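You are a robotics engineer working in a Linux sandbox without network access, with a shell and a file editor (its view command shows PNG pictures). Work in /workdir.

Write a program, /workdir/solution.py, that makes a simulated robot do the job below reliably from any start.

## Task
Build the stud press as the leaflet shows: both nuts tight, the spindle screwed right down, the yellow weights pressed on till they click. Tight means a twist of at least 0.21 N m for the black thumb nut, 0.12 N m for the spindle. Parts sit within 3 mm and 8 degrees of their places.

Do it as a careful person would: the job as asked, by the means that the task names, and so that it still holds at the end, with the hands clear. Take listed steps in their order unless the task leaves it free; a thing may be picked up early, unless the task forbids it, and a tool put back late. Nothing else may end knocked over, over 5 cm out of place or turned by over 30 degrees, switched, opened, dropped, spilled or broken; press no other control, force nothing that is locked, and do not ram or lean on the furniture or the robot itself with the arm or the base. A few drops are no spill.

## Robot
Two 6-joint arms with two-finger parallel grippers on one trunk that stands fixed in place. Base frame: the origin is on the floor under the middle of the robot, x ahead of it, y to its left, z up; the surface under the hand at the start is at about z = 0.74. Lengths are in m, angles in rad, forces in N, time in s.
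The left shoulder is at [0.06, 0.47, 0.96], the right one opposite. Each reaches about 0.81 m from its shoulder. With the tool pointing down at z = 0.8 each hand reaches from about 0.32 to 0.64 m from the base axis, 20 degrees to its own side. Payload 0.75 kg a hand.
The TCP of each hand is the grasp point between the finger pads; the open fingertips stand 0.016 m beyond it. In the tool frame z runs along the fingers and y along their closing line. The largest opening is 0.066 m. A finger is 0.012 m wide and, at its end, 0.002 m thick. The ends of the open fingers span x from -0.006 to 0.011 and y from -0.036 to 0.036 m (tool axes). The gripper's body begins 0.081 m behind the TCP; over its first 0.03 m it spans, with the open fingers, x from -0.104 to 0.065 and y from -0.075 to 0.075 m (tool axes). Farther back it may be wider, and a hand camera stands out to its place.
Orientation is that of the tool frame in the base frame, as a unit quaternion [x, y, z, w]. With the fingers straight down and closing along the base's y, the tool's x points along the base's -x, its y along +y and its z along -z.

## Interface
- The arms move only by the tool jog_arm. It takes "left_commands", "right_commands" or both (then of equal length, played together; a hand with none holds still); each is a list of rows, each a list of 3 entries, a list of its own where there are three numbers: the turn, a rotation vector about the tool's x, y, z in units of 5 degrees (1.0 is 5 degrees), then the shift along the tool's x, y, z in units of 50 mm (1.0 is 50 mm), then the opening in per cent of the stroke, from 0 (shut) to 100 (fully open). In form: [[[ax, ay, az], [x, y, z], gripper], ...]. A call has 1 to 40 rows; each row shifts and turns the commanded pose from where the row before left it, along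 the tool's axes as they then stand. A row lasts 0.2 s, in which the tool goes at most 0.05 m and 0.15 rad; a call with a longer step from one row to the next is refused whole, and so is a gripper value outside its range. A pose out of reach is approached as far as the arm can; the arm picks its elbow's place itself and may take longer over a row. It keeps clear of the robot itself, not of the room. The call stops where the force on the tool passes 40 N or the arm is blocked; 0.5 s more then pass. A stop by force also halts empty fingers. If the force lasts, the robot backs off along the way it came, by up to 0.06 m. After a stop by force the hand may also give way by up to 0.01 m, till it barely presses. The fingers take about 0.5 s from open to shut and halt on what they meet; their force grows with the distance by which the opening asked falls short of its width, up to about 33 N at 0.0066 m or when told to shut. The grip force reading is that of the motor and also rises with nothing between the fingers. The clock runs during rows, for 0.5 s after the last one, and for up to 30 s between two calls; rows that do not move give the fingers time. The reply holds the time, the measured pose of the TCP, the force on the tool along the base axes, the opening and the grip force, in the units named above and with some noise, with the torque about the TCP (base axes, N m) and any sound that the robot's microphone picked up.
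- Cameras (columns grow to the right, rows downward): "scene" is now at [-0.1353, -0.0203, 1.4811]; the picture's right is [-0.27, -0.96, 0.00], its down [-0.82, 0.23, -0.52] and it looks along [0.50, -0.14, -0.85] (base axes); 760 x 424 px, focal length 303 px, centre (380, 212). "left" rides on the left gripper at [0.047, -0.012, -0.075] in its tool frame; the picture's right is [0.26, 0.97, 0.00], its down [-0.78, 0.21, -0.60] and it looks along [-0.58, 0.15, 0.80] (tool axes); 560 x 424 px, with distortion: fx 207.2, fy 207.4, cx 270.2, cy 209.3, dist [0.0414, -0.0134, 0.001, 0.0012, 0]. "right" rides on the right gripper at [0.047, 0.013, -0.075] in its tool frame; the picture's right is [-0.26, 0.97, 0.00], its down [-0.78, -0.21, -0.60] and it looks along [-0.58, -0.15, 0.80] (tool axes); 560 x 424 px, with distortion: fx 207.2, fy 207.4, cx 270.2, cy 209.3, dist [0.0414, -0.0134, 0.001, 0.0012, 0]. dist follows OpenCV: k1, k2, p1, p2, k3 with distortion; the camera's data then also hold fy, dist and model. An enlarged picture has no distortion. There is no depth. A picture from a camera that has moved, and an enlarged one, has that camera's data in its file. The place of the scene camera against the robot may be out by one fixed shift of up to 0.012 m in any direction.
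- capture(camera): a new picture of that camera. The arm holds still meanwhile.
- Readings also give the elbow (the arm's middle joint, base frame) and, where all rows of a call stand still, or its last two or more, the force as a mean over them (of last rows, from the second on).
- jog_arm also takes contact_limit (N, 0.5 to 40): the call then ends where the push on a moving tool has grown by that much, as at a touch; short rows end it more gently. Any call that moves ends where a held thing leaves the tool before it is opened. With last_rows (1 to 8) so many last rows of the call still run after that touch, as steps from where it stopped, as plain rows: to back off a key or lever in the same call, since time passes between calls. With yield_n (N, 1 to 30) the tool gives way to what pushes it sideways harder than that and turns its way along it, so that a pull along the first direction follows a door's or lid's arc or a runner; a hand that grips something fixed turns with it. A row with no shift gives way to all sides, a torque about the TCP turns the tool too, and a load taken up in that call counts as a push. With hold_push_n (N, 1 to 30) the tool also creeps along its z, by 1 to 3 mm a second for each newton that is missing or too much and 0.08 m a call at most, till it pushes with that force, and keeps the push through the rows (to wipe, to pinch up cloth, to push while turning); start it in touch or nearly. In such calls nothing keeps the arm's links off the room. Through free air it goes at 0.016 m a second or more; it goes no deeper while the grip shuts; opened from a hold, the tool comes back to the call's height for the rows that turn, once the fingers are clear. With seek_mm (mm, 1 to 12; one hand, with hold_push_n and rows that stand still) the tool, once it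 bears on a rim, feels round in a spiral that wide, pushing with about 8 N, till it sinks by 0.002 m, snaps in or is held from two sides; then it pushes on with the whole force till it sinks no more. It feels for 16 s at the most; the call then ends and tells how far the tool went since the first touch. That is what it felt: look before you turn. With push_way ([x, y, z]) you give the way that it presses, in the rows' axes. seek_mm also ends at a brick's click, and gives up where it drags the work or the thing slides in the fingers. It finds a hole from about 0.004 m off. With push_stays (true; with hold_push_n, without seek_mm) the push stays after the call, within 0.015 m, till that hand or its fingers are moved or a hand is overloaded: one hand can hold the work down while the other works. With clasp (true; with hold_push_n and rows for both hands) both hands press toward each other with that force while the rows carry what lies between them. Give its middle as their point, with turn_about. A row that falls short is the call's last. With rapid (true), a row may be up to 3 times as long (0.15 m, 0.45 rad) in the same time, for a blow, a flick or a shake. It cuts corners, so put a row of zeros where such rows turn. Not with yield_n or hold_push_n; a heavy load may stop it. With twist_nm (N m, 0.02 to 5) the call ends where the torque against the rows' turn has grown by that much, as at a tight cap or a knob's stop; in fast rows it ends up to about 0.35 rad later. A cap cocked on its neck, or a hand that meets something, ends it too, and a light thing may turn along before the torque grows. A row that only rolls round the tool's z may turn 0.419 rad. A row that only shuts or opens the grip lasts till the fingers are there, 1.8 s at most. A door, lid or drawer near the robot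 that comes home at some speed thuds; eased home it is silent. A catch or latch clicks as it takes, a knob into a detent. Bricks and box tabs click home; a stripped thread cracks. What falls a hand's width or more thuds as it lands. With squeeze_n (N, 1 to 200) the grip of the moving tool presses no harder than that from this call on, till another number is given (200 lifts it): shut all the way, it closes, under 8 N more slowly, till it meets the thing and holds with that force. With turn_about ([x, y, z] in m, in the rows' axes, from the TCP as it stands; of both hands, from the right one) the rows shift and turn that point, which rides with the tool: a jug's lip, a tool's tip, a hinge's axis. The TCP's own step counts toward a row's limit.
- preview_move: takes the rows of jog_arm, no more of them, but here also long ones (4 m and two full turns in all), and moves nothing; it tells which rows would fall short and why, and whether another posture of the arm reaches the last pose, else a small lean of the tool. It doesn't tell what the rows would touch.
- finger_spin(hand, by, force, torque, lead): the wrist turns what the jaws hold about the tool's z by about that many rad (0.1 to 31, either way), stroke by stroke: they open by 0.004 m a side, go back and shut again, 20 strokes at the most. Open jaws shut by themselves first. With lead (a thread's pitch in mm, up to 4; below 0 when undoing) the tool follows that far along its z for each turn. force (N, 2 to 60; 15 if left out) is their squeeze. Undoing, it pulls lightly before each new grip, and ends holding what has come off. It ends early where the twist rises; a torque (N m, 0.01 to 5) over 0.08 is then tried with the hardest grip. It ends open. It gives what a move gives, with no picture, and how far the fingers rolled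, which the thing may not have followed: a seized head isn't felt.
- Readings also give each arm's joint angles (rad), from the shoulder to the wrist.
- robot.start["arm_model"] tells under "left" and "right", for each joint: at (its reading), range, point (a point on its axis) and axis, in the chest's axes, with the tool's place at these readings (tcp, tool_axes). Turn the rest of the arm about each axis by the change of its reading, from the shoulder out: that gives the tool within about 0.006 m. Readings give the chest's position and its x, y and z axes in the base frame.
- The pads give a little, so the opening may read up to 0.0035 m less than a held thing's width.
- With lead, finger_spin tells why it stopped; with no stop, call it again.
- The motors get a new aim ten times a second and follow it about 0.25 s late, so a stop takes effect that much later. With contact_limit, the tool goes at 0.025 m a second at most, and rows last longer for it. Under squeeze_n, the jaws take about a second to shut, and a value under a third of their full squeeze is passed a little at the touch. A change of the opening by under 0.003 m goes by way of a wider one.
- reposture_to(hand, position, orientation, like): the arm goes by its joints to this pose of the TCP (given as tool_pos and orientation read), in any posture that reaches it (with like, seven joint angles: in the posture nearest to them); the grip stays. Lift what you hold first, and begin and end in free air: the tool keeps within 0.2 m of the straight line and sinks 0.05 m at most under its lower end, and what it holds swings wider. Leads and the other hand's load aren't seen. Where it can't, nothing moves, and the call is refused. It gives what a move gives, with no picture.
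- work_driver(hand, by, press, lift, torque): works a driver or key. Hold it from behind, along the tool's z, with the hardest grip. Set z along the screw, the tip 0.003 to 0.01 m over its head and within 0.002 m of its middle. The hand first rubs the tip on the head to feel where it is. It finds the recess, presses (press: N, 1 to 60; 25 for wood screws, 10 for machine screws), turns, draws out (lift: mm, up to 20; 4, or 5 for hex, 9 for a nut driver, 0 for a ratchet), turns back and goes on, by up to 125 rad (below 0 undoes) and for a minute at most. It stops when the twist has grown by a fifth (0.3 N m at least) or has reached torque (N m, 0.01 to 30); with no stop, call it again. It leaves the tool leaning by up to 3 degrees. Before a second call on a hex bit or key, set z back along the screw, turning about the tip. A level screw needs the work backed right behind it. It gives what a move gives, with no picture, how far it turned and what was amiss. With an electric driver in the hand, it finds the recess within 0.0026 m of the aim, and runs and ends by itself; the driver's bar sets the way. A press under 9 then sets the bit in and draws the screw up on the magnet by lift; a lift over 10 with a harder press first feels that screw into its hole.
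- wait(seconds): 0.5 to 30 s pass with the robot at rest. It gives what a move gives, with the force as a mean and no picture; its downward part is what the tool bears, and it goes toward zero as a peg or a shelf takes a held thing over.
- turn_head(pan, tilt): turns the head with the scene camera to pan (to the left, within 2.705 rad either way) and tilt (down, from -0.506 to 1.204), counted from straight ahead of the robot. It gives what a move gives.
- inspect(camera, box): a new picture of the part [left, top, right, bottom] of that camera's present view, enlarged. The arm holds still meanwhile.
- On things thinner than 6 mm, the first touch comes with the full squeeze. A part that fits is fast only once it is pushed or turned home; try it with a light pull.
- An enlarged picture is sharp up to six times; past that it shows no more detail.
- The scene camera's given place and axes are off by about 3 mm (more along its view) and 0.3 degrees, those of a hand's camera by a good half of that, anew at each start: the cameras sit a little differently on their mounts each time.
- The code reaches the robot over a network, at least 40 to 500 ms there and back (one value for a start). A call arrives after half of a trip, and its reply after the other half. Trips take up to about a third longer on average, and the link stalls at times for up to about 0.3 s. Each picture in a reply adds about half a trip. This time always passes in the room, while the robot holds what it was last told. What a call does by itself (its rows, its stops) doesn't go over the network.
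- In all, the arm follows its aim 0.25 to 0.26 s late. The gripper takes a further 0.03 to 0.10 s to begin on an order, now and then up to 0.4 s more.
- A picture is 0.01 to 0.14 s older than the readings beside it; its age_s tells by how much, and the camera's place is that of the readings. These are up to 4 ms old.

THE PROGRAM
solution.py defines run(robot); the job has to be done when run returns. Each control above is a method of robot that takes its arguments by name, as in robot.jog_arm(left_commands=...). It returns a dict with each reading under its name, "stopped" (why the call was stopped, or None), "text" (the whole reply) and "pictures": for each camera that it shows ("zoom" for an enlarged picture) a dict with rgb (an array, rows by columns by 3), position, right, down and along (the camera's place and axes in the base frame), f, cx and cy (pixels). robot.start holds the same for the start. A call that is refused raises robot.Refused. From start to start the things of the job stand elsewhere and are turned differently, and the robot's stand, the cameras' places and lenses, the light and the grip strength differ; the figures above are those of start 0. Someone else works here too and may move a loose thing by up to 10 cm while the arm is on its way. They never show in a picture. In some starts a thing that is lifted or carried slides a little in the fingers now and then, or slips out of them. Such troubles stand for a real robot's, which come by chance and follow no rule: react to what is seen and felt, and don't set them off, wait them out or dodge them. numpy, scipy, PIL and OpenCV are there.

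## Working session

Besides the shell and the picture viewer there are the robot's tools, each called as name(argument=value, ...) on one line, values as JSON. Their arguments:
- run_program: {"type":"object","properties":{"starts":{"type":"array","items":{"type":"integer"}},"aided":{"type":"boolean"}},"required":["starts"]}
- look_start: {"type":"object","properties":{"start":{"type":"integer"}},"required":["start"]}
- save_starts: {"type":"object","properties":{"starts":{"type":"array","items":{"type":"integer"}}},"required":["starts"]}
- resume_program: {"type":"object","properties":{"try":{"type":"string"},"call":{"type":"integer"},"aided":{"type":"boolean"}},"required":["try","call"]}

Start 0 reads:
clock: 0.0
left_tool_pos: [0.2868, -0.0235, 0.9581]
left_orientation: [0.003, 1.0, 0.01, -0.005]
left_force: [0.6, -0.7, 0.5]
left_torque: [0.0, 0.04, 0.01]
left_finger_gap: 0.0659
left_grasp_force: 0.0
left_joint angles: [1.14, 0.754, 0.0, 0.752, 0.002, 1.662, 1.134]
left_elbow: [0.1649, 0.2432, 1.1396]
right_tool_pos: [0.3561, -0.3352, 1.0921]
right_orientation: [-0.002, 1.0, -0.004, -0.009]
right_force: [-1.4, 0.8, -0.4]
right_torque: [-0.01, 0.01, 0.02]
right_finger_gap: 0.0658
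right_grasp_force: 0.1
right_joint angles: [0.428, -0.096, 0.0, 1.574, 0.0, 1.682, 0.424]
right_elbow: [0.0885, -0.4586, 1.2639]
chest position: [-0.0002, 0.0001, 0.96]
chest axes: [[1.0, 0.0, 0.0], [0.0, 1.0, 0.0], [0.0, 0.0, 1.0]]
head pan, tilt: [-0.276, 1.021]
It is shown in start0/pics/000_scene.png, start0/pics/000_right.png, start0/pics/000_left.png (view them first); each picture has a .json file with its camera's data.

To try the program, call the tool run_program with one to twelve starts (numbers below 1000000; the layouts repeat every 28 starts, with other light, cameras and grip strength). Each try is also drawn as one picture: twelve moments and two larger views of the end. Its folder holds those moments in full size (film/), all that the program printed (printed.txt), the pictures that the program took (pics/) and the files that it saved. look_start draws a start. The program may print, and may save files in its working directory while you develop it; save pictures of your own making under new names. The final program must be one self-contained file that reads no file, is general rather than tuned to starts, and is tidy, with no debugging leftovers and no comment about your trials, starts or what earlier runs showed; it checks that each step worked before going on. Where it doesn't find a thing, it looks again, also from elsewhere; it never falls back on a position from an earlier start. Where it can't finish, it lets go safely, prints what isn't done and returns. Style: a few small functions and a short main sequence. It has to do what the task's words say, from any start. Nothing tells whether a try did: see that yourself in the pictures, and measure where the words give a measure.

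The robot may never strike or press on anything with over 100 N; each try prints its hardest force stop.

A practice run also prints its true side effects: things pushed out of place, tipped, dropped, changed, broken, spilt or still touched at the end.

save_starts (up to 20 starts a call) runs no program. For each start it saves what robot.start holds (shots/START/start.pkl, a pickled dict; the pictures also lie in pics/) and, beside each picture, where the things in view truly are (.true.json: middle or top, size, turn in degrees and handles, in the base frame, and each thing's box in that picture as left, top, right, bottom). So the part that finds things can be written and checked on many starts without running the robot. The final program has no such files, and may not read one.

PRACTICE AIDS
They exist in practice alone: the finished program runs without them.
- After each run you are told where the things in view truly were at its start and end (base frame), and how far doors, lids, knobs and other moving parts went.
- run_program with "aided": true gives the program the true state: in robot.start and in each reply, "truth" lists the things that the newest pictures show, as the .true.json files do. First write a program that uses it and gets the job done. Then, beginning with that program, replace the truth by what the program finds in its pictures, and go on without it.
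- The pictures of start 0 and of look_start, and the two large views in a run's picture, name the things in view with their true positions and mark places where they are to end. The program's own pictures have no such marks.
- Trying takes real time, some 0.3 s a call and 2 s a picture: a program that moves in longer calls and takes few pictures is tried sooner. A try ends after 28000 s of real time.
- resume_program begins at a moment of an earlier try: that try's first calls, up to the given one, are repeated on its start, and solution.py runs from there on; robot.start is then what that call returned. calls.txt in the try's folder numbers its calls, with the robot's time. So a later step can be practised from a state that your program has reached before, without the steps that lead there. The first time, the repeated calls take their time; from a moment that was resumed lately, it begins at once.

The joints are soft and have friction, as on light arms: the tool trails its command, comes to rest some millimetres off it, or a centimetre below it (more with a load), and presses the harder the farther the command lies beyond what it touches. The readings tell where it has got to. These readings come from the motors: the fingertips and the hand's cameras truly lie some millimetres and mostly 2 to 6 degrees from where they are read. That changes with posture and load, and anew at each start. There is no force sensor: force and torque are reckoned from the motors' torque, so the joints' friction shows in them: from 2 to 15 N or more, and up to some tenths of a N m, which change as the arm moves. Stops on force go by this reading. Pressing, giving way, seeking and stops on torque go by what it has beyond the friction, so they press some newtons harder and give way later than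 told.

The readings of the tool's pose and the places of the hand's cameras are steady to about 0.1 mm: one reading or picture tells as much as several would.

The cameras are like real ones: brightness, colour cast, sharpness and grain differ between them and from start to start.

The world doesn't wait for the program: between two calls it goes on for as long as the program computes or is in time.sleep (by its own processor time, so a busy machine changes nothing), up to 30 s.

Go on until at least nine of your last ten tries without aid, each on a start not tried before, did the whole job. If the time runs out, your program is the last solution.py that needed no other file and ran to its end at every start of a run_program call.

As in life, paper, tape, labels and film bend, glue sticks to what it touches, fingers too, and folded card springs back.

```bash
cd /workdir; ls -laR . | head -50; cat start0/pics/*.json; nproc; free -g; python3 -c "import cv2, scipy, numpy; print(cv2.__version__, scipy.__version__, numpy.__version__)"
```

```text
.:
total 16
drwxr-xr-x  4 agent agent 4096 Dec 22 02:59 .
drwxr-xr-x 22 root  root  4096 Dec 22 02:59 ..
drwxr-xr-x  2 agent agent 4096 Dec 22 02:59 pics
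drwxr-xr-x  3 agent agent 4096 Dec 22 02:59 start0

./pics:
total 8
drwxr-xr-x 2 agent agent 4096 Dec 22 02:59 .
drwxr-xr-x 4 agent agent 4096 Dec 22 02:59 ..

./start0:
total 12
drwxr-xr-x 3 agent agent 4096 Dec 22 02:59 .
drwxr-xr-x 4 agent agent 4096 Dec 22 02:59 ..
drwxr-xr-x 2 agent agent 4096 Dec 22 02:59 pics

./start0/pics:
total 1056
drwxr-xr-x 2 agent agent   4096 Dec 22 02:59 .
drwxr-xr-x 3 agent agent   4096 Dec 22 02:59 ..
-rw-r--r-- 1 agent agent    274 Jan  1  1970 000_left.json
-rw-r--r-- 1 agent agent 311276 Jan  1  1970 000_left.png
-rw-r--r-- 1 agent agent    277 Jan  1  1970 000_right.json
-rw-r--r-- 1 agent agent 309160 Jan  1  1970 000_right.png
-rw-r--r-- 1 agent agent    200 Jan  1  1970 000_scene.json
-rw-r--r-- 1 agent agent 437376 Jan  1  1970 000_scene.png
{"position": [0.2404, -0.037, 1.0339], "right": [-0.2515, 0.9676, 0.0234], "down": [0.7834, 0.1894, 0.592], "along": [0.5683, 0.1672, -0.8057], "f": 207.2, "cx": 270.2, "cy": 209.3, "fy": 207.4, "dist": [0.0414, -0.0134, 0.001, 0.0012, 0], "model": "radial", "age_s": 0.042}{"position": [0.3102, -0.3222, 1.1675], "right": [0.2528, 0.9674, -0.0122], "down": [0.7869, -0.1983, 0.5844], "along": [0.563, -0.1574, -0.8113], "f": 207.2, "cx": 270.2, "cy": 209.3, "fy": 207.4, "dist": [0.0414, -0.0134, 0.001, 0.0012, 0], "model": "radial", "age_s": 0.029}{"position": [-0.1353, -0.0203, 1.4811], "right": [-0.2716, -0.9624, 0.0], "down": [-0.8209, 0.2317, -0.522], "along": [0.5024, -0.1418, -0.8529], "f": 303.1, "cx": 380.0, "cy": 212.0, "age_s": 0.016}2
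               total        used        free      shared  buff/cache   available
Mem:               3           0           3           0           0           3
Swap:              0           0           0
4.12.0 1.16.1 2.3.5
```

View /workdir/start0/pics/000_scene.png

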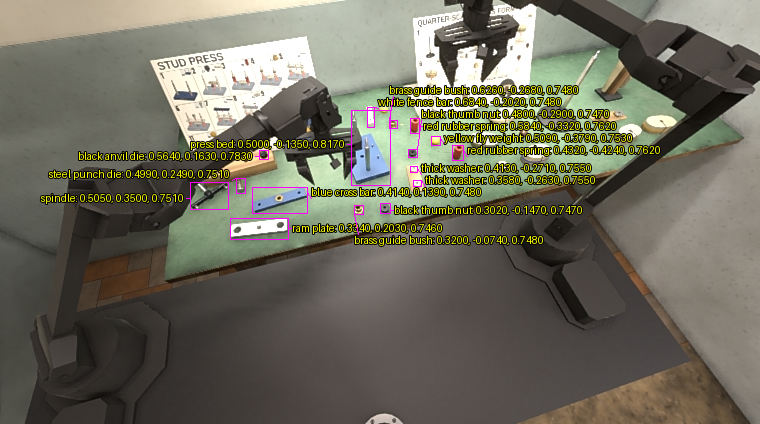

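View /workdir/start0/pics/000_right.png

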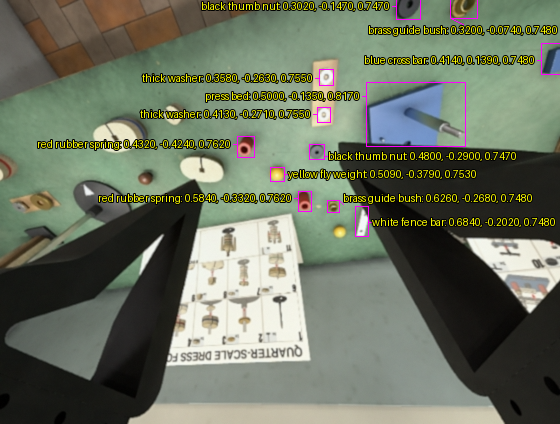

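View /workdir/start0/pics/000_left.png

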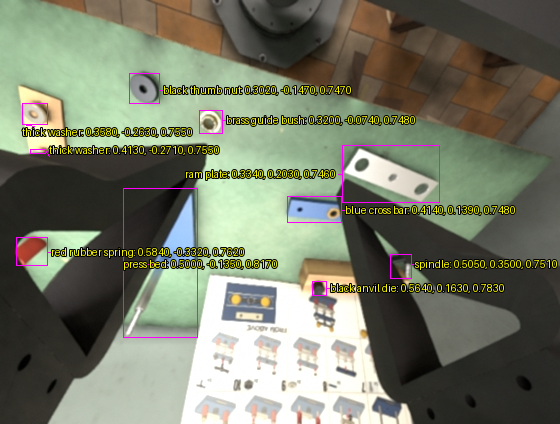

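```bash
cd /workdir; cat > solution.py <<'EOF'
import numpy as np, pickle
def run(robot):
    s=robot.start
    print(s.keys())
    print(s['text'])
    print(s['arm_model'])
    for t in s.get('truth',[]): print(t)
    r=robot.inspect(camera='scene',box=[140,30,330,160])
    print(r['text'])
    r=robot.inspect(camera='scene',box=[330,90,480,220])
    r=robot.inspect(camera='scene',box=[180,140,330,250])
EOF
```

```text
(no output)
```

run_program(starts=[0], aided=true)

```text
start 0: the program ran to its end; ended at 0 s after 3 calls; force stops 0; side effects: none; picture: runs/001_start0/film.png
truly, at the start (base frame, m): press bed middle [0.5, -0.135, 0.817], turned -175.0 degrees; black anvil die middle [0.564, 0.163, 0.783], turned -85.0 degrees; white fence bar middle [0.684, -0.202, 0.748], turned -10.0 degrees; ram plate middle [0.334, 0.203, 0.746], turned 82.0 degrees; steel punch die middle [0.499, 0.249, 0.751], turned -85.0 degrees; blue cross bar middle [0.414, 0.139, 0.748], turned 95.0 degrees; red rubber spring middle [0.584, -0.332, 0.762], turned -172.0 degrees; brass guide bush middle [0.32, -0.074, 0.748], turned -71.0 degrees; thick washer middle [0.358, -0.263, 0.755], turned -99.0 degrees; red rubber spring middle [0.432, -0.424, 0.762], turned 6.0 degrees; brass guide bush middle [0.626, -0.268, 0.748], turned 83.0 degrees; thick washer middle [0.413, -0.271, 0.755], turned -99.0 degrees; black thumb nut middle [0.302, -0.147, 0.747], turned 155.0 degrees; black thumb nut middle [0.48, -0.29, 0.747], turned 124.0 degrees; spindle middle [0.505, 0.35, 0.751], turned -57.0 degrees; yellow fly weight middle [0.509, -0.379, 0.753], turned -164.0 degrees
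truly, at the end (base frame, m): press bed middle [0.5, -0.135, 0.817], turned -175.0 degrees; black anvil die middle [0.564, 0.163, 0.783], turned -85.0 degrees; white fence bar middle [0.684, -0.202, 0.748], turned -10.0 degrees; ram plate middle [0.334, 0.203, 0.746], turned 82.0 degrees; steel punch die middle [0.499, 0.249, 0.751], turned -85.0 degrees; blue cross bar middle [0.414, 0.139, 0.748], turned 95.0 degrees; red rubber spring middle [0.584, -0.332, 0.762], turned -172.0 degrees; brass guide bush middle [0.32, -0.074, 0.748], turned -71.0 degrees; thick washer middle [0.358, -0.263, 0.755], turned -99.0 degrees; red rubber spring middle [0.432, -0.424, 0.762], turned 6.0 degrees; brass guide bush middle [0.626, -0.268, 0.748], turned 83.0 degrees; thick washer middle [0.413, -0.271, 0.755], turned -99.0 degrees; black thumb nut middle [0.302, -0.147, 0.747], turned 155.0 degrees; black thumb nut middle [0.48, -0.29, 0.747], turned 124.0 degrees; spindle middle [0.505, 0.35, 0.751], turned -57.0 degrees; yellow fly weight middle [0.509, -0.379, 0.753], turned -164.0 degrees
'tcp': [0.3562, -0.3351, 0.1321], 'tool_axes': [[-0.9998, -0.0026, 0.0172], [-0.0027, 1.0, -0.0072], [-0.0172, -0.0073, -0.9998]]}}
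{'name': 'press bed', 'centre': [0.5, -0.135, 0.817], 'size': [0.17, 0.108, 0.154], 'yaw': -175.0, 'tilt': 0, 'foot_top_z': [0.74, 0.894]}
{'name': 'black anvil die', 'centre': [0.564, 0.163, 0.783], 'size': [0.024, 0.024, 0.025], 'yaw': -85.0, 'tilt': 0, 'foot_top_z': [0.771, 0.796]}
{'name': 'white fence bar', 'centre': [0.684, -0.202, 0.748], 'size': [0.084, 0.018, 0.016], 'yaw': -10.0, 'tilt': 0, 'foot_top_z': [0.74, 0.756]}
{'name': 'ram plate', 'centre': [0.334, 0.203, 0.746], 'size': [0.152, 0.038, 0.012], 'yaw': 82.0, 'tilt': 0, 'foot_top_z': [0.74, 0.752]}
{'name': 'steel punch die', 'centre': [0.499, 0.249, 0.751], 'size': [0.022, 0.022, 0.05], 'yaw': -85.0, 'tilt': 90, 'foot_top_z': [0.738, 0.764]}
{'name': 'blue cross bar', 'centre': [0.414, 0.139, 0.748], 'size': [0.152, 0.032, 0.016], 'yaw': 95.0, 'tilt': 0, 'foot_top_z': [0.74, 0.756]}
{'name': 'red rubber spring', 'centre': [0.584, -0.332, 0.762], 'size': [0.026, 0.026, 0.045], 'yaw': -172.0, 'tilt': 0, 'foot_top_z': [0.74, 0.785]}
{'name': 'brass guide bush', 'centre': [0.32, -0.074, 0.748], 'size': [0.027, 0.027, 0.017], 'yaw': -71.0, 'tilt': 0, 'foot_top_z': [0.74, 0.757]}
{'name': 'thick washer', 'centre': [0.358, -0.263, 0.755], 'size': [0.022, 0.022, 0.004], 'yaw': -99.0, 'tilt': 0, 'foot_top_z': [0.753, 0.757]}
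{'name': 'red rubber spring', 'centre': [0.432, -0.424, 0.762], 'size': [0.026, 0.026, 0.045], 'yaw': 6.0, 'tilt': 0, 'foot_top_z': [0.74, 0.785]}
{'name': 'brass guide bush', 'centre': [0.626, -0.268, 0.748], 'size': [0.027, 0.027, 0.017], 'yaw': 83.0, 'tilt': 0, 'foot_top_z': [0.74, 0.757]}
{'name': 'thick washer', 'centre': [0.413, -0.271, 0.755], 'size': [0.022, 0.022, 0.004], 'yaw': -99.0, 'tilt': 0, 'foot_top_z': [0.753, 0.757]}
{'name': 'black thumb nut', 'centre': [0.302, -0.147, 0.747], 'size': [0.028, 0.028, 0.014], 'yaw': 155.0, 'tilt': 0, 'foot_top_z': [0.74, 0.754]}
{'name': 'black thumb nut', 'centre': [0.48, -0.29, 0.747], 'size': [0.028, 0.028, 0.014], 'yaw': 124.0, 'tilt': 0, 'foot_top_z': [0.74, 0.754]}
{'name': 'spindle', 'centre': [0.505, 0.35, 0.751], 'size': [0.116, 0.022, 0.083], 'yaw': -57.0, 'tilt': 90, 'foot_top_z': [0.74, 0.762]}
{'name': 'yellow fly weight', 'centre': [0.509, -0.379, 0.753], 'size': [0.03, 0.03, 0.026], 'yaw': -164.0, 'tilt': 0, 'foot_top_z': [0.74, 0.766]}
3.26 times; it has an f, cx and cy of its own
```

save_starts(starts=[0,1,2,3,4,5,6,7,8,9,10,11,12,13])

```text
shots/0: start.pkl, pics/000_scene.true.json, pics/000_right.true.json, pics/000_left.true.json
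shots/1: start.pkl, pics/000_scene.true.json, pics/000_right.true.json, pics/000_left.true.json
shots/2: start.pkl, pics/000_scene.true.json, pics/000_right.true.json, pics/000_left.true.json
shots/3: start.pkl, pics/000_scene.true.json, pics/000_right.true.json, pics/000_left.true.json
shots/4: start.pkl, pics/000_scene.true.json, pics/000_right.true.json, pics/000_left.true.json
shots/5: start.pkl, pics/000_scene.true.json, pics/000_right.true.json, pics/000_left.true.json
shots/6: start.pkl, pics/000_scene.true.json, pics/000_right.true.json, pics/000_left.true.json
shots/7: start.pkl, pics/000_scene.true.json, pics/000_right.true.json, pics/000_left.true.json
shots/8: start.pkl, pics/000_scene.true.json, pics/000_right.true.json, pics/000_left.true.json
shots/9: start.pkl, pics/000_scene.true.json, pics/000_right.true.json, pics/000_left.true.json
shots/10: start.pkl, pics/000_scene.true.json, pics/000_right.true.json, pics/000_left.true.json
shots/11: start.pkl, pics/000_scene.true.json, pics/000_right.true.json, pics/000_left.true.json
shots/12: start.pkl, pics/000_scene.true.json, pics/000_right.true.json, pics/000_left.true.json
shots/13: start.pkl, pics/000_scene.true.json, pics/000_right.true.json, pics/000_left.true.json
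```

```bash
cd /workdir; ls -R runs/001_start0; head -c 5000 runs/001_start0/printed.txt; cat runs/001_start0/calls.txt; cat shots/0/pics/000_scene.true.json | head -c 1500
```

```text
runs/001_start0:
calls.txt
film
film.png
pics
printed.txt
solution.py

runs/001_start0/film:
00_0s.png
01_0s.png
02_0s.png
03_0s.png
04_0s.png
05_0s.png
06_0s.png
07_0s.png
08_0s.png
09_0s.png
10_0s.png
11_0s.png

runs/001_start0/pics:
000_left.json
000_left.png
000_right.json
000_right.png
000_scene.json
000_scene.png
001_zoom.json
001_zoom.png
002_zoom.json
002_zoom.png
003_zoom.json
003_zoom.png
dict_keys(['stopped', 'text', 'clock', 'left_tool_pos', 'left_orientation', 'left_force', 'left_torque', 'left_finger_gap', 'left_grasp_force', 'left_joint angles', 'left_elbow', 'right_tool_pos', 'right_orientation', 'right_force', 'right_torque', 'right_finger_gap', 'right_grasp_force', 'right_joint angles', 'right_elbow', 'chest position', 'chest axes', 'head pan, tilt', 'truth', 'pictures', 'arm_model'])
clock: 0.0
left_tool_pos: [0.2868, -0.0235, 0.9581]
left_orientation: [0.003, 1.0, 0.01, -0.005]
left_force: [0.6, -0.7, 0.5]
left_torque: [0.0, 0.04, 0.01]
left_finger_gap: 0.0659
left_grasp_force: 0.0
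left_joint angles: [1.14, 0.754, 0.0, 0.752, 0.002, 1.662, 1.134]
left_elbow: [0.1649, 0.2432, 1.1396]
right_tool_pos: [0.3561, -0.3352, 1.0921]
right_orientation: [-0.002, 1.0, -0.004, -0.009]
right_force: [-1.4, 0.8, -0.4]
right_torque: [-0.01, 0.01, 0.02]
right_finger_gap: 0.0658
right_grasp_force: 0.1
right_joint angles: [0.428, -0.096, 0.0, 1.574, 0.0, 1.682, 0.424]
right_elbow: [0.0885, -0.4586, 1.2639]
chest position: [-0.0002, 0.0001, 0.96]
chest axes: [[1.0, 0.0, 0.0], [0.0, 1.0, 0.0], [0.0, 0.0, 1.0]]
head pan, tilt: [-0.276, 1.021]
{'left': {'at': [1.13987, 0.75328, 0.0, 0.75189, 0.0014, 1.66086, 1.13394], 'range': [[-3.05433, 3.05433], [-1.81514, 1.22173], [0.0, 0.0], [0.03491, 3.10669], [-3.05433, 3.05433], [-1.8326, 2.19911], [-3.05433, 3.05433]], 'point': [[0.06, 0.47, -0.0481], [0.06, 0.47, 0.0], [0.06, 0.47, 0.0], [0.1639, 0.2441, 0.1781], [0.2472, 0.0627, 0.1912], [0.2889, -0.0279, 0.1977], [0.2877, -0.0256, 0.093]], 'axis': [[0.0, 0.0, -1.0], [0.9086, 0.4177, 0.0], [0.0, 0.0, 0.0], [0.9086, 0.4177, 0.0], [-0.4168, 0.9066, -0.0654], [0.9086, 0.4177, -0.0014], [0.0115, -0.0218, 0.9997]], 'slides': [False, False, False, False, False, False, False], 'tcp': [0.2867, -0.0236, -0.002], 'tool_axes': [[-0.9999, 0.0052, 0.0108], [0.0054, 0.9998, 0.0217], [-0.0107, 0.0218, -0.9997]]}, 'right': {'at': [0.42708, -0.09582, 0.0, 1.57499, 0.00087, 1.6818, 0.42359], 'range': [[-3.05433, 3.05433], [-1.81514, 1.22173], [0.0, 0.0], [0.03491, 3.10669], [-3.05433, 3.05433], [-1.8326, 2.19911], [-3.05433, 3.05433]], 'point': [[0.06, -0.47, -0.048], [0.06, -0.47, 0.0], [0.06, -0.47, 0.0], [0.0878, -0.4573, 0.3043], [0.2691, -0.3749, 0.3226], [0.3597, -0.3336, 0.3318], [0.3579, -0.3344, 0.227]], 'axis': [[0.0, 0.0, 1.0], [-0.4142, 0.9102, 0.0], [0.0, 0.0, 0.0], [-0.4142, 0.9102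, 0.0], [0.9064, 0.4124, 0.0915], [-0.4142, 0.9102, 0.0008], [-0.018, -0.0073, -0.9998]], 'slides': [False, False, False, False, False, False, False], 'tcp': [0.3562, -0.3351, 0.1321], 'tool_axes': [[-0.9998, -0.0026, 0.0172], [-0.0027, 1.0, -0.0072], [-0.0172, -0.0073, -0.9998]]}}
{'name': 'press bed', 'centre': [0.5, -0.135, 0.817], 'size': [0.17, 0.108, 0.154], 'yaw': -175.0, 'tilt': 0, 'foot_top_z': [0.74, 0.894]}
{'name': 'black anvil die', 'centre': [0.564, 0.163, 0.783], 'size': [0.024, 0.024, 0.025], 'yaw': -85.0, 'tilt': 0, 'foot_top_z': [0.771, 0.796]}
{'name': 'white fence bar', 'centre': [0.684, -0.202, 0.748], 'size': [0.084, 0.018, 0.016], 'yaw': -10.0, 'tilt': 0, 'foot_top_z': [0.74, 0.756]}
{'name': 'ram plate', 'centre': [0.334, 0.203, 0.746], 'size': [0.152, 0.038, 0.012], 'yaw': 82.0, 'tilt': 0, 'foot_top_z': [0.74, 0.752]}
{'name': 'steel punch die', 'centre': [0.499, 0.249, 0.751], 'size': [0.022, 0.022, 0.05], 'yaw': -85.0, 'tilt': 90, 'foot_top_z': [0.738, 0.764]}
{'name': 'blue cross bar', 'centre': [0.414, 0.139, 0.748], 'size': [0.152, 0.032, 0.016], 'yaw': 95.0, 'tilt': 0, 'foot_top_z': [0.74, 0.756]}
{'name': 'red rubber spring', 'centre': [0.584, -0.332, 0.762], 'size': [0.026, 0.026, 0.045], 'yaw': -172.0, 'tilt': 0, 'foot_top_z': [0.74, 0.785]}
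{'name': 'brass guide bush', 'centre': [0.32, -0.074, 0.748], 'size': [0.027, 0.027, 0.017], 'yaw': -71.0, 'tilt': 0, 'foot_top_z': [0.74, 0.757]}
{'name': 'thick washer', 'centre': [0.358, -0.263, 0.755], 'size': [0.022, 0.022, 0.004], 'yaw': -99.0, 'tilt': 0, 'foot_top_z': [0.753, 0.757]}
{'name': 'red rubber spring', 'centre': [0.432, -0.424, 0.762], 'size': [0.026, 0.026, 0.045], 'yaw': 6.0, 'tilt': 0, 'foot_top_z': [0.74, 0.785]}
{'name': 'brass guide bush', 'centre': [0.626, -0.268, 0.748], 'size': [0.027, 0.027, 0.017], 'yaw': 83.0, 'tilt': 0, 'foot_top_z': [0.74, 0.757]}
{'name': 'thick washer', 'centre': [0.413, -0.271, 0.755], 'size': [0.022, 0.022, 0.004], 'yaw': -99.0, 'tilt': 0, 'foot_top_z': [0.753, 0.757]}
{'name': 'black thumb nut', 'centre': [0.302, -0.147, 0.747], 'size': [0.028, 0.028, 0.014], 'yaw': 155.0, 'tilt': 0, 'foot_top_z': [0.74, 0.754]}
{'name': 'black thumb nut', 'centre': [0.48, -0.29, 0.747], 'size': [0.028, 0.028, 0.014], 'yaw': 124.0, 'tilt': 0, 'foot_top_z': [0.74, 0.754]}
{'name': 'spindle', 'centre': [0.505, 0.35, 0.751], 'size': [0.116, 0.022, 0.083], 'yaw': -57.0, 'tilt': 90, 'foot_top_z': [0.74, 0.762]}
{'name': 'yellow fly weight', 'centre': [0.509, -0.379, 0.753], 'size': [0.03, 0.03, 0.026], 'yaw': -164.0, 'tilt': 0, 'foot_t1 0.1 s inspect
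2 0.2 s inspect
3 0.4 s inspect
{"time_s": 0.0, "things": [{"name": "press bed", "centre": [0.5, -0.135, 0.817], "size": [0.17, 0.108, 0.154], "yaw": -175.0, "tilt": 0, "foot_top_z": [0.74, 0.894], "box": [351, 110, 390, 185]}, {"name": "black anvil die", "centre": [0.564, 0.163, 0.783], "size": [0.024, 0.024, 0.025], "yaw": -85.0, "tilt": 0, "foot_top_z": [0.771, 0.796], "box": [259, 150, 268, 159]}, {"name": "white fence bar", "centre": [0.684, -0.202, 0.748], "size": [0.084, 0.018, 0.016], "yaw": -10.0, "tilt": 0, "foot_top_z": [0.74, 0.756], "box": [367, 107, 374, 127]}, {"name": "ram plate", "centre": [0.334, 0.203, 0.746], "size": [0.152, 0.038, 0.012], "yaw": 82.0, "tilt": 0, "foot_top_z": [0.74, 0.752], "box": [230, 218, 288, 239]}, {"name": "steel punch die", "centre": [0.499, 0.249, 0.751], "size": [0.022, 0.022, 0.05], "yaw": -85.0, "tilt": 90, "foot_top_z": [0.738, 0.764], "box": [236, 178, 245, 193]}, {"name": "blue cross bar", "centre": [0.414, 0.139, 0.748], "size": [0.152, 0.032, 0.016], "yaw": 95.0, "tilt": 0, "foot_top_z": [0.74, 0.756], "box": [252, 187, 307, 213]}, {"name": "red rubber spring", "centre": [0.584, -0.332, 0.762], "size": [0.026, 0.026, 0.045], "yaw": -172.0, "tilt": 0, "foot_top_z": [0.74, 0.785], "box": [410, 118, 419, 133]}, {"name": "brass guide bush", "centre": [0.32, -0.074, 0.748], "size": [0.027, 0.027, 0.017], "yaw": -71.0, "tilt": 0, "foot_top_z": [0.74, 0.757], "box": [354, 205, 363, 214]}, {"name": "thick washer", "centre": [0.358, -0.263, 0.755], "size": [0.022
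```

View /workdir/runs/001_start0/film.png

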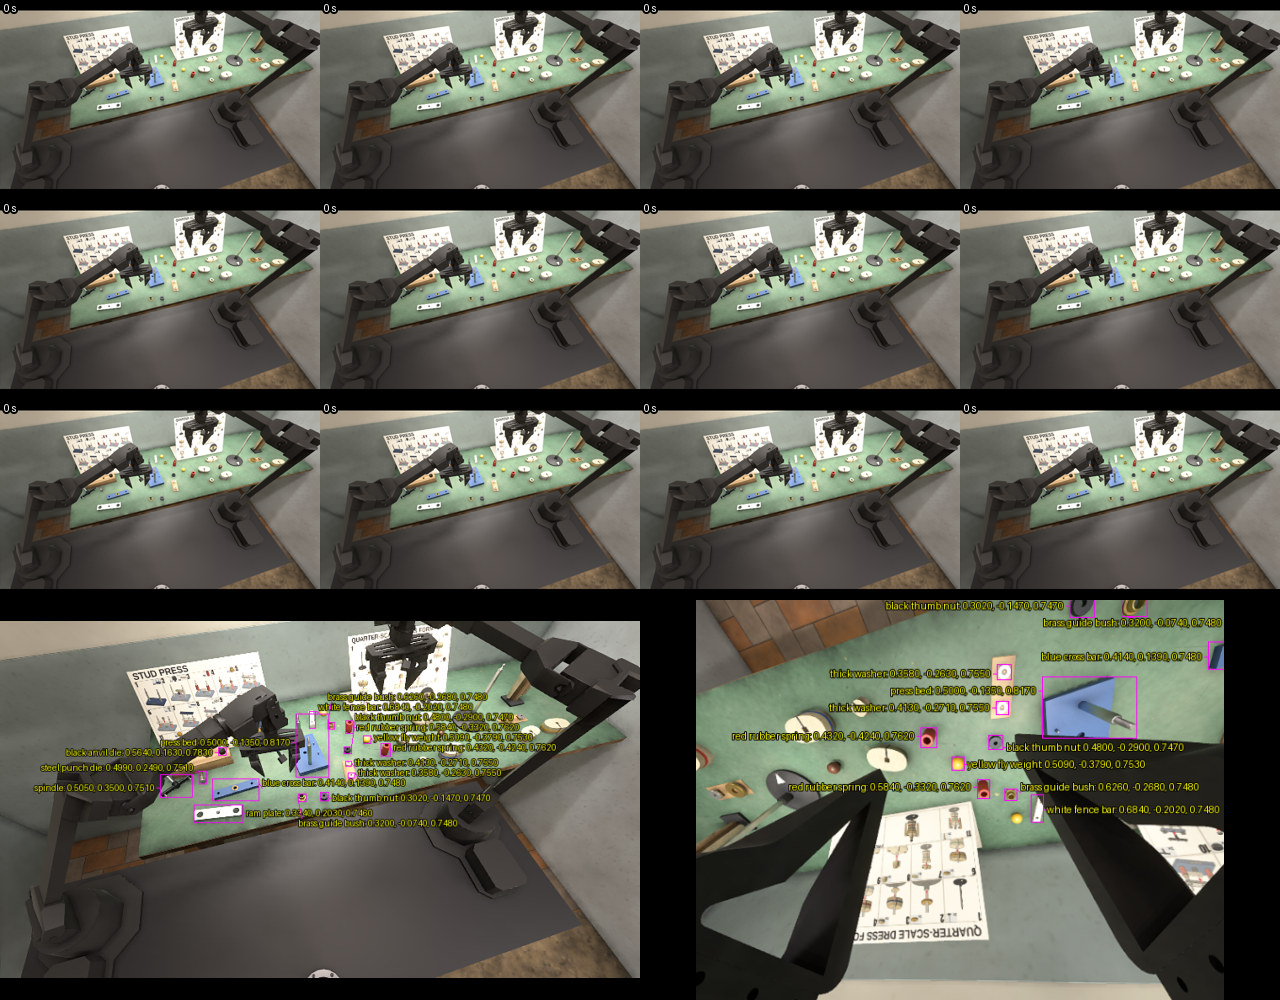

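View /workdir/runs/001_start0/pics/001_zoom.png

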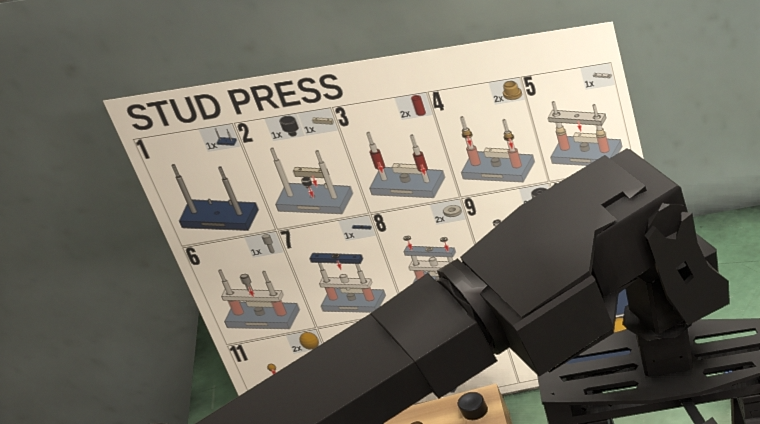

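View /workdir/runs/001_start0/pics/002_zoom.png

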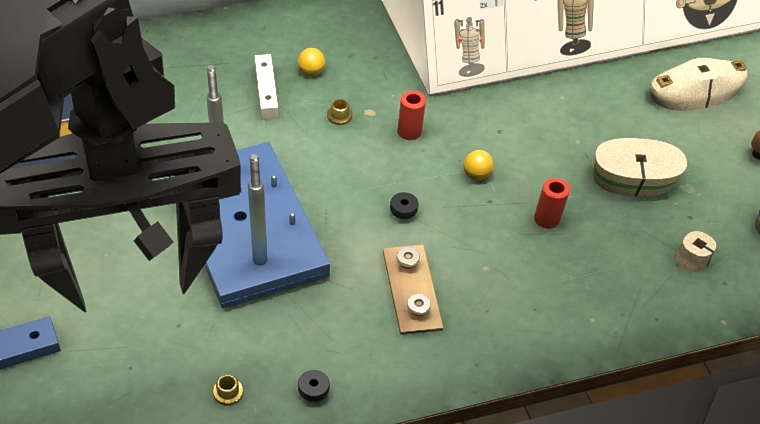

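View /workdir/runs/001_start0/pics/003_zoom.png

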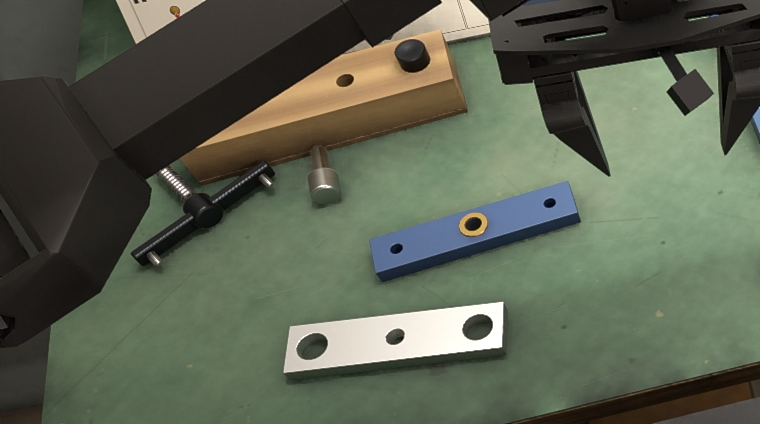

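```bash
cd /workdir; cat runs/001_start0/pics/00[123]_zoom.json; echo; python3 -c "
from PIL import Image
ims=[Image.open(f'shots/{i}/pics/000_scene.png') for i in range(1,7)]
W=Image.new('RGB',(1520,424*3))
for i,m in enumerate(ims): W.paste(m,((i%2)*760,(i//2)*424))
W.save('pics/sheet.png')
print(Image.open('runs/001_start0/pics/001_zoom.png').size)
"
```

```text
{"position": [-0.1353, -0.0203, 1.4811], "right": [-0.2716, -0.9624, 0.0], "down": [-0.8209, 0.2317, -0.522], "along": [0.5024, -0.1418, -0.8529], "f": 988.7, "cx": 852.9, "cy": 593.6, "age_s": 0.029}{"position": [-0.1353, -0.0203, 1.4811], "right": [-0.2716, -0.9624, 0.0], "down": [-0.8209, 0.2317, -0.522], "along": [0.5024, -0.1418, -0.8529], "f": 988.7, "cx": 298.5, "cy": 397.9, "age_s": 0.036}{"position": [-0.1353, -0.0203, 1.4811], "right": [-0.2716, -0.9624, 0.0], "down": [-0.8209, 0.2317, -0.522], "along": [0.5024, -0.1418, -0.8529], "f": 1168.5, "cx": 861.8, "cy": 277.5, "age_s": 0.042}
(760, 424)
```

View /workdir/pics/sheet.png

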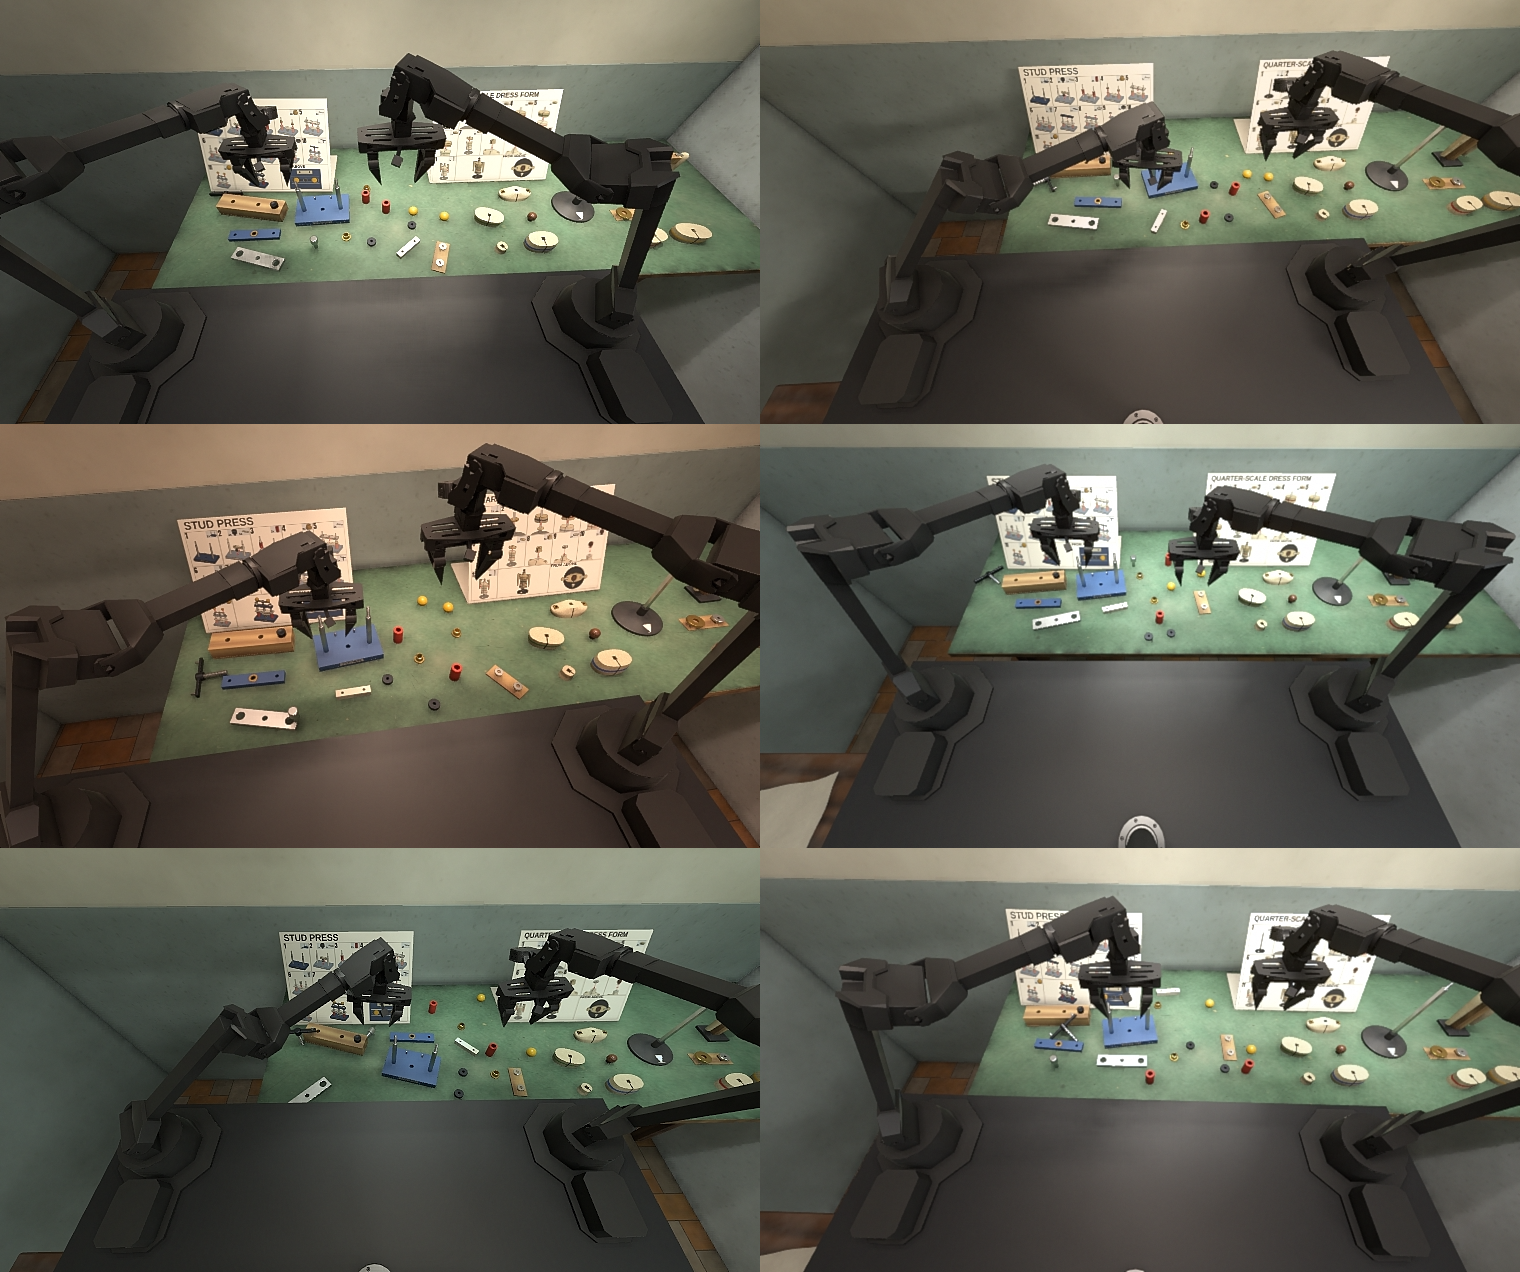

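```bash
cd /workdir; cat > solution.py <<'EOF'
import numpy as np, pickle
def run(robot):
    s=robot.start
    r=robot.reposture_to(hand='left',position=[0.22,0.40,1.10],orientation=[0,1,0,0])
    print(r['text'])
    r=robot.capture(camera='scene')
    print(r['text'])
    for b in ([160,40,290,112],[160,62,230,100],[210,55,280,95],[255,50,325,90],[175,90,245,130],[225,85,295,125],[270,75,340,115],[190,115,260,155],[235,110,340,165],[185,135,285,215]):
        r=robot.inspect(camera='scene',box=b)
    print(r['text'])
    print({k:v for k,v in r['pictures']['zoom'].items() if k!='rgb'})
EOF
```

```text
(no output)
```

run_program(starts=[0], aided=true)

```text
start 0: the program ran to its end; ended at 4 s after 12 calls; force stops 0; side effects: none; picture: runs/003_start0/film.png
truly, at the start (base frame, m): press bed middle [0.5, -0.135, 0.817], turned -175.0 degrees; black anvil die middle [0.564, 0.163, 0.783], turned -85.0 degrees; white fence bar middle [0.684, -0.202, 0.748], turned -10.0 degrees; ram plate middle [0.334, 0.203, 0.746], turned 82.0 degrees; steel punch die middle [0.499, 0.249, 0.751], turned -85.0 degrees; blue cross bar middle [0.414, 0.139, 0.748], turned 95.0 degrees; red rubber spring middle [0.584, -0.332, 0.762], turned -172.0 degrees; brass guide bush middle [0.32, -0.074, 0.748], turned -71.0 degrees; thick washer middle [0.358, -0.263, 0.755], turned -99.0 degrees; red rubber spring middle [0.432, -0.424, 0.762], turned 6.0 degrees; brass guide bush middle [0.626, -0.268, 0.748], turned 83.0 degrees; thick washer middle [0.413, -0.271, 0.755], turned -99.0 degrees; black thumb nut middle [0.302, -0.147, 0.747], turned 155.0 degrees; black thumb nut middle [0.48, -0.29, 0.747], turned 124.0 degrees; spindle middle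 [0.505, 0.35, 0.751], turned -57.0 degrees; yellow fly weight middle [0.509, -0.379, 0.753], turned -164.0 degrees
truly, at the end (base frame, m): press bed middle [0.5, -0.135, 0.817], turned -175.0 degrees; black anvil die middle [0.564, 0.163, 0.783], turned -85.0 degrees; white fence bar middle [0.684, -0.202, 0.748], turned -10.0 degrees; ram plate middle [0.334, 0.203, 0.746], turned 82.0 degrees; steel punch die middle [0.499, 0.249, 0.751], turned -85.0 degrees; blue cross bar middle [0.414, 0.139, 0.748], turned 95.0 degrees; red rubber spring middle [0.584, -0.332, 0.762], turned -172.0 degrees; brass guide bush middle [0.32, -0.074, 0.748], turned -71.0 degrees; thick washer middle [0.358, -0.263, 0.755], turned -99.0 degrees; red rubber spring middle [0.432, -0.424, 0.762], turned 6.0 degrees; brass guide bush middle [0.626, -0.268, 0.748], turned 83.0 degrees; thick washer middle [0.413, -0.271, 0.755], turned -99.0 degrees; black thumb nut middle [0.302, -0.147, 0.747], turned 155.0 degrees; black thumb nut middle [0.48, -0.29, 0.747], turned 124.0 degrees; spindle middle [0.505, 0.35, 0.751], turned -57.0 degrees; yellow fly weight middle [0.509, -0.379, 0.753], turned -164.0 degrees
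clock: 2.3
left_tool_pos: [0.2213, 0.3987, 1.0985]
left_orientation: [0.003, 1.0, 0.003, -0.002]
left_force: [1.3, -0.4, 2.8]
left_torque: [0.01, -0.06, 0.03]
left_finger_gap: 0.0659
left_grasp_force: 0.0
left_joint angles: [0.419, -0.588, 0.0, 1.972, -0.003, 1.765, 0.414]
left_elbow: [-0.0469, 0.5164, 1.2457]
right_tool_pos: [0.3563, -0.3356, 1.092]
right_orientation: [-0.002, 1.0, -0.005, -0.008]
right_force: [0.7, -0.4, 0.5]
right_torque: [0.05, 0.01, 0.02]
right_finger_gap: 0.0658
right_grasp_force: 0.1
right_joint angles: [0.428, -0.096, 0.0, 1.576, -0.003, 1.682, 0.424]
right_elbow: [0.0885, -0.4586, 1.2639]
chest position: [-0.0002, 0.0001, 0.96]
chest axes: [[1.0, 0.0001, 0.0], [-0.0001, 1.0, 0.0], [0.0, 0.0, 1.0]]
head pan, tilt: [-0.276, 1.021]
taken
5.30 times; it has an f, cx and cy of its own
{'position': array([-0.1353, -0.0203,  1.4811]), 'right': array([-0.2716, -0.9624,  0.    ]), 'down': array([-0.8209,  0.2317, -0.522 ]), 'along': array([ 0.5024, -0.1418, -0.8529]), 'f': 1606.6, 'cx': 1148.5, 'cy': 408.1, 'age_s': 0.024}
```

```bash
cd /workdir; ls runs/003_start0/pics; python3 -c "
from PIL import Image
import glob
fs=sorted(glob.glob('runs/003_start0/pics/*zoom.png'))
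ims=[Image.open(f) for f in fs]
for k,sel in enumerate([ims[1:5],ims[5:9]]):
  W=Image.new('RGB',(1520,424*2))
  for i,m in enumerate(sel): W.paste(m,((i%2)*760,(i//2)*424))
  W.save(f'pics/leaf{k}.png')
"
```

```text
000_left.json
000_left.png
000_right.json
000_right.png
000_scene.json
000_scene.png
002_scene.json
002_scene.png
003_zoom.json
003_zoom.png
004_zoom.json
004_zoom.png
005_zoom.json
005_zoom.png
006_zoom.json
006_zoom.png
007_zoom.json
007_zoom.png
008_zoom.json
008_zoom.png
009_zoom.json
009_zoom.png
010_zoom.json
010_zoom.png
011_zoom.json
011_zoom.png
012_zoom.json
012_zoom.png
```

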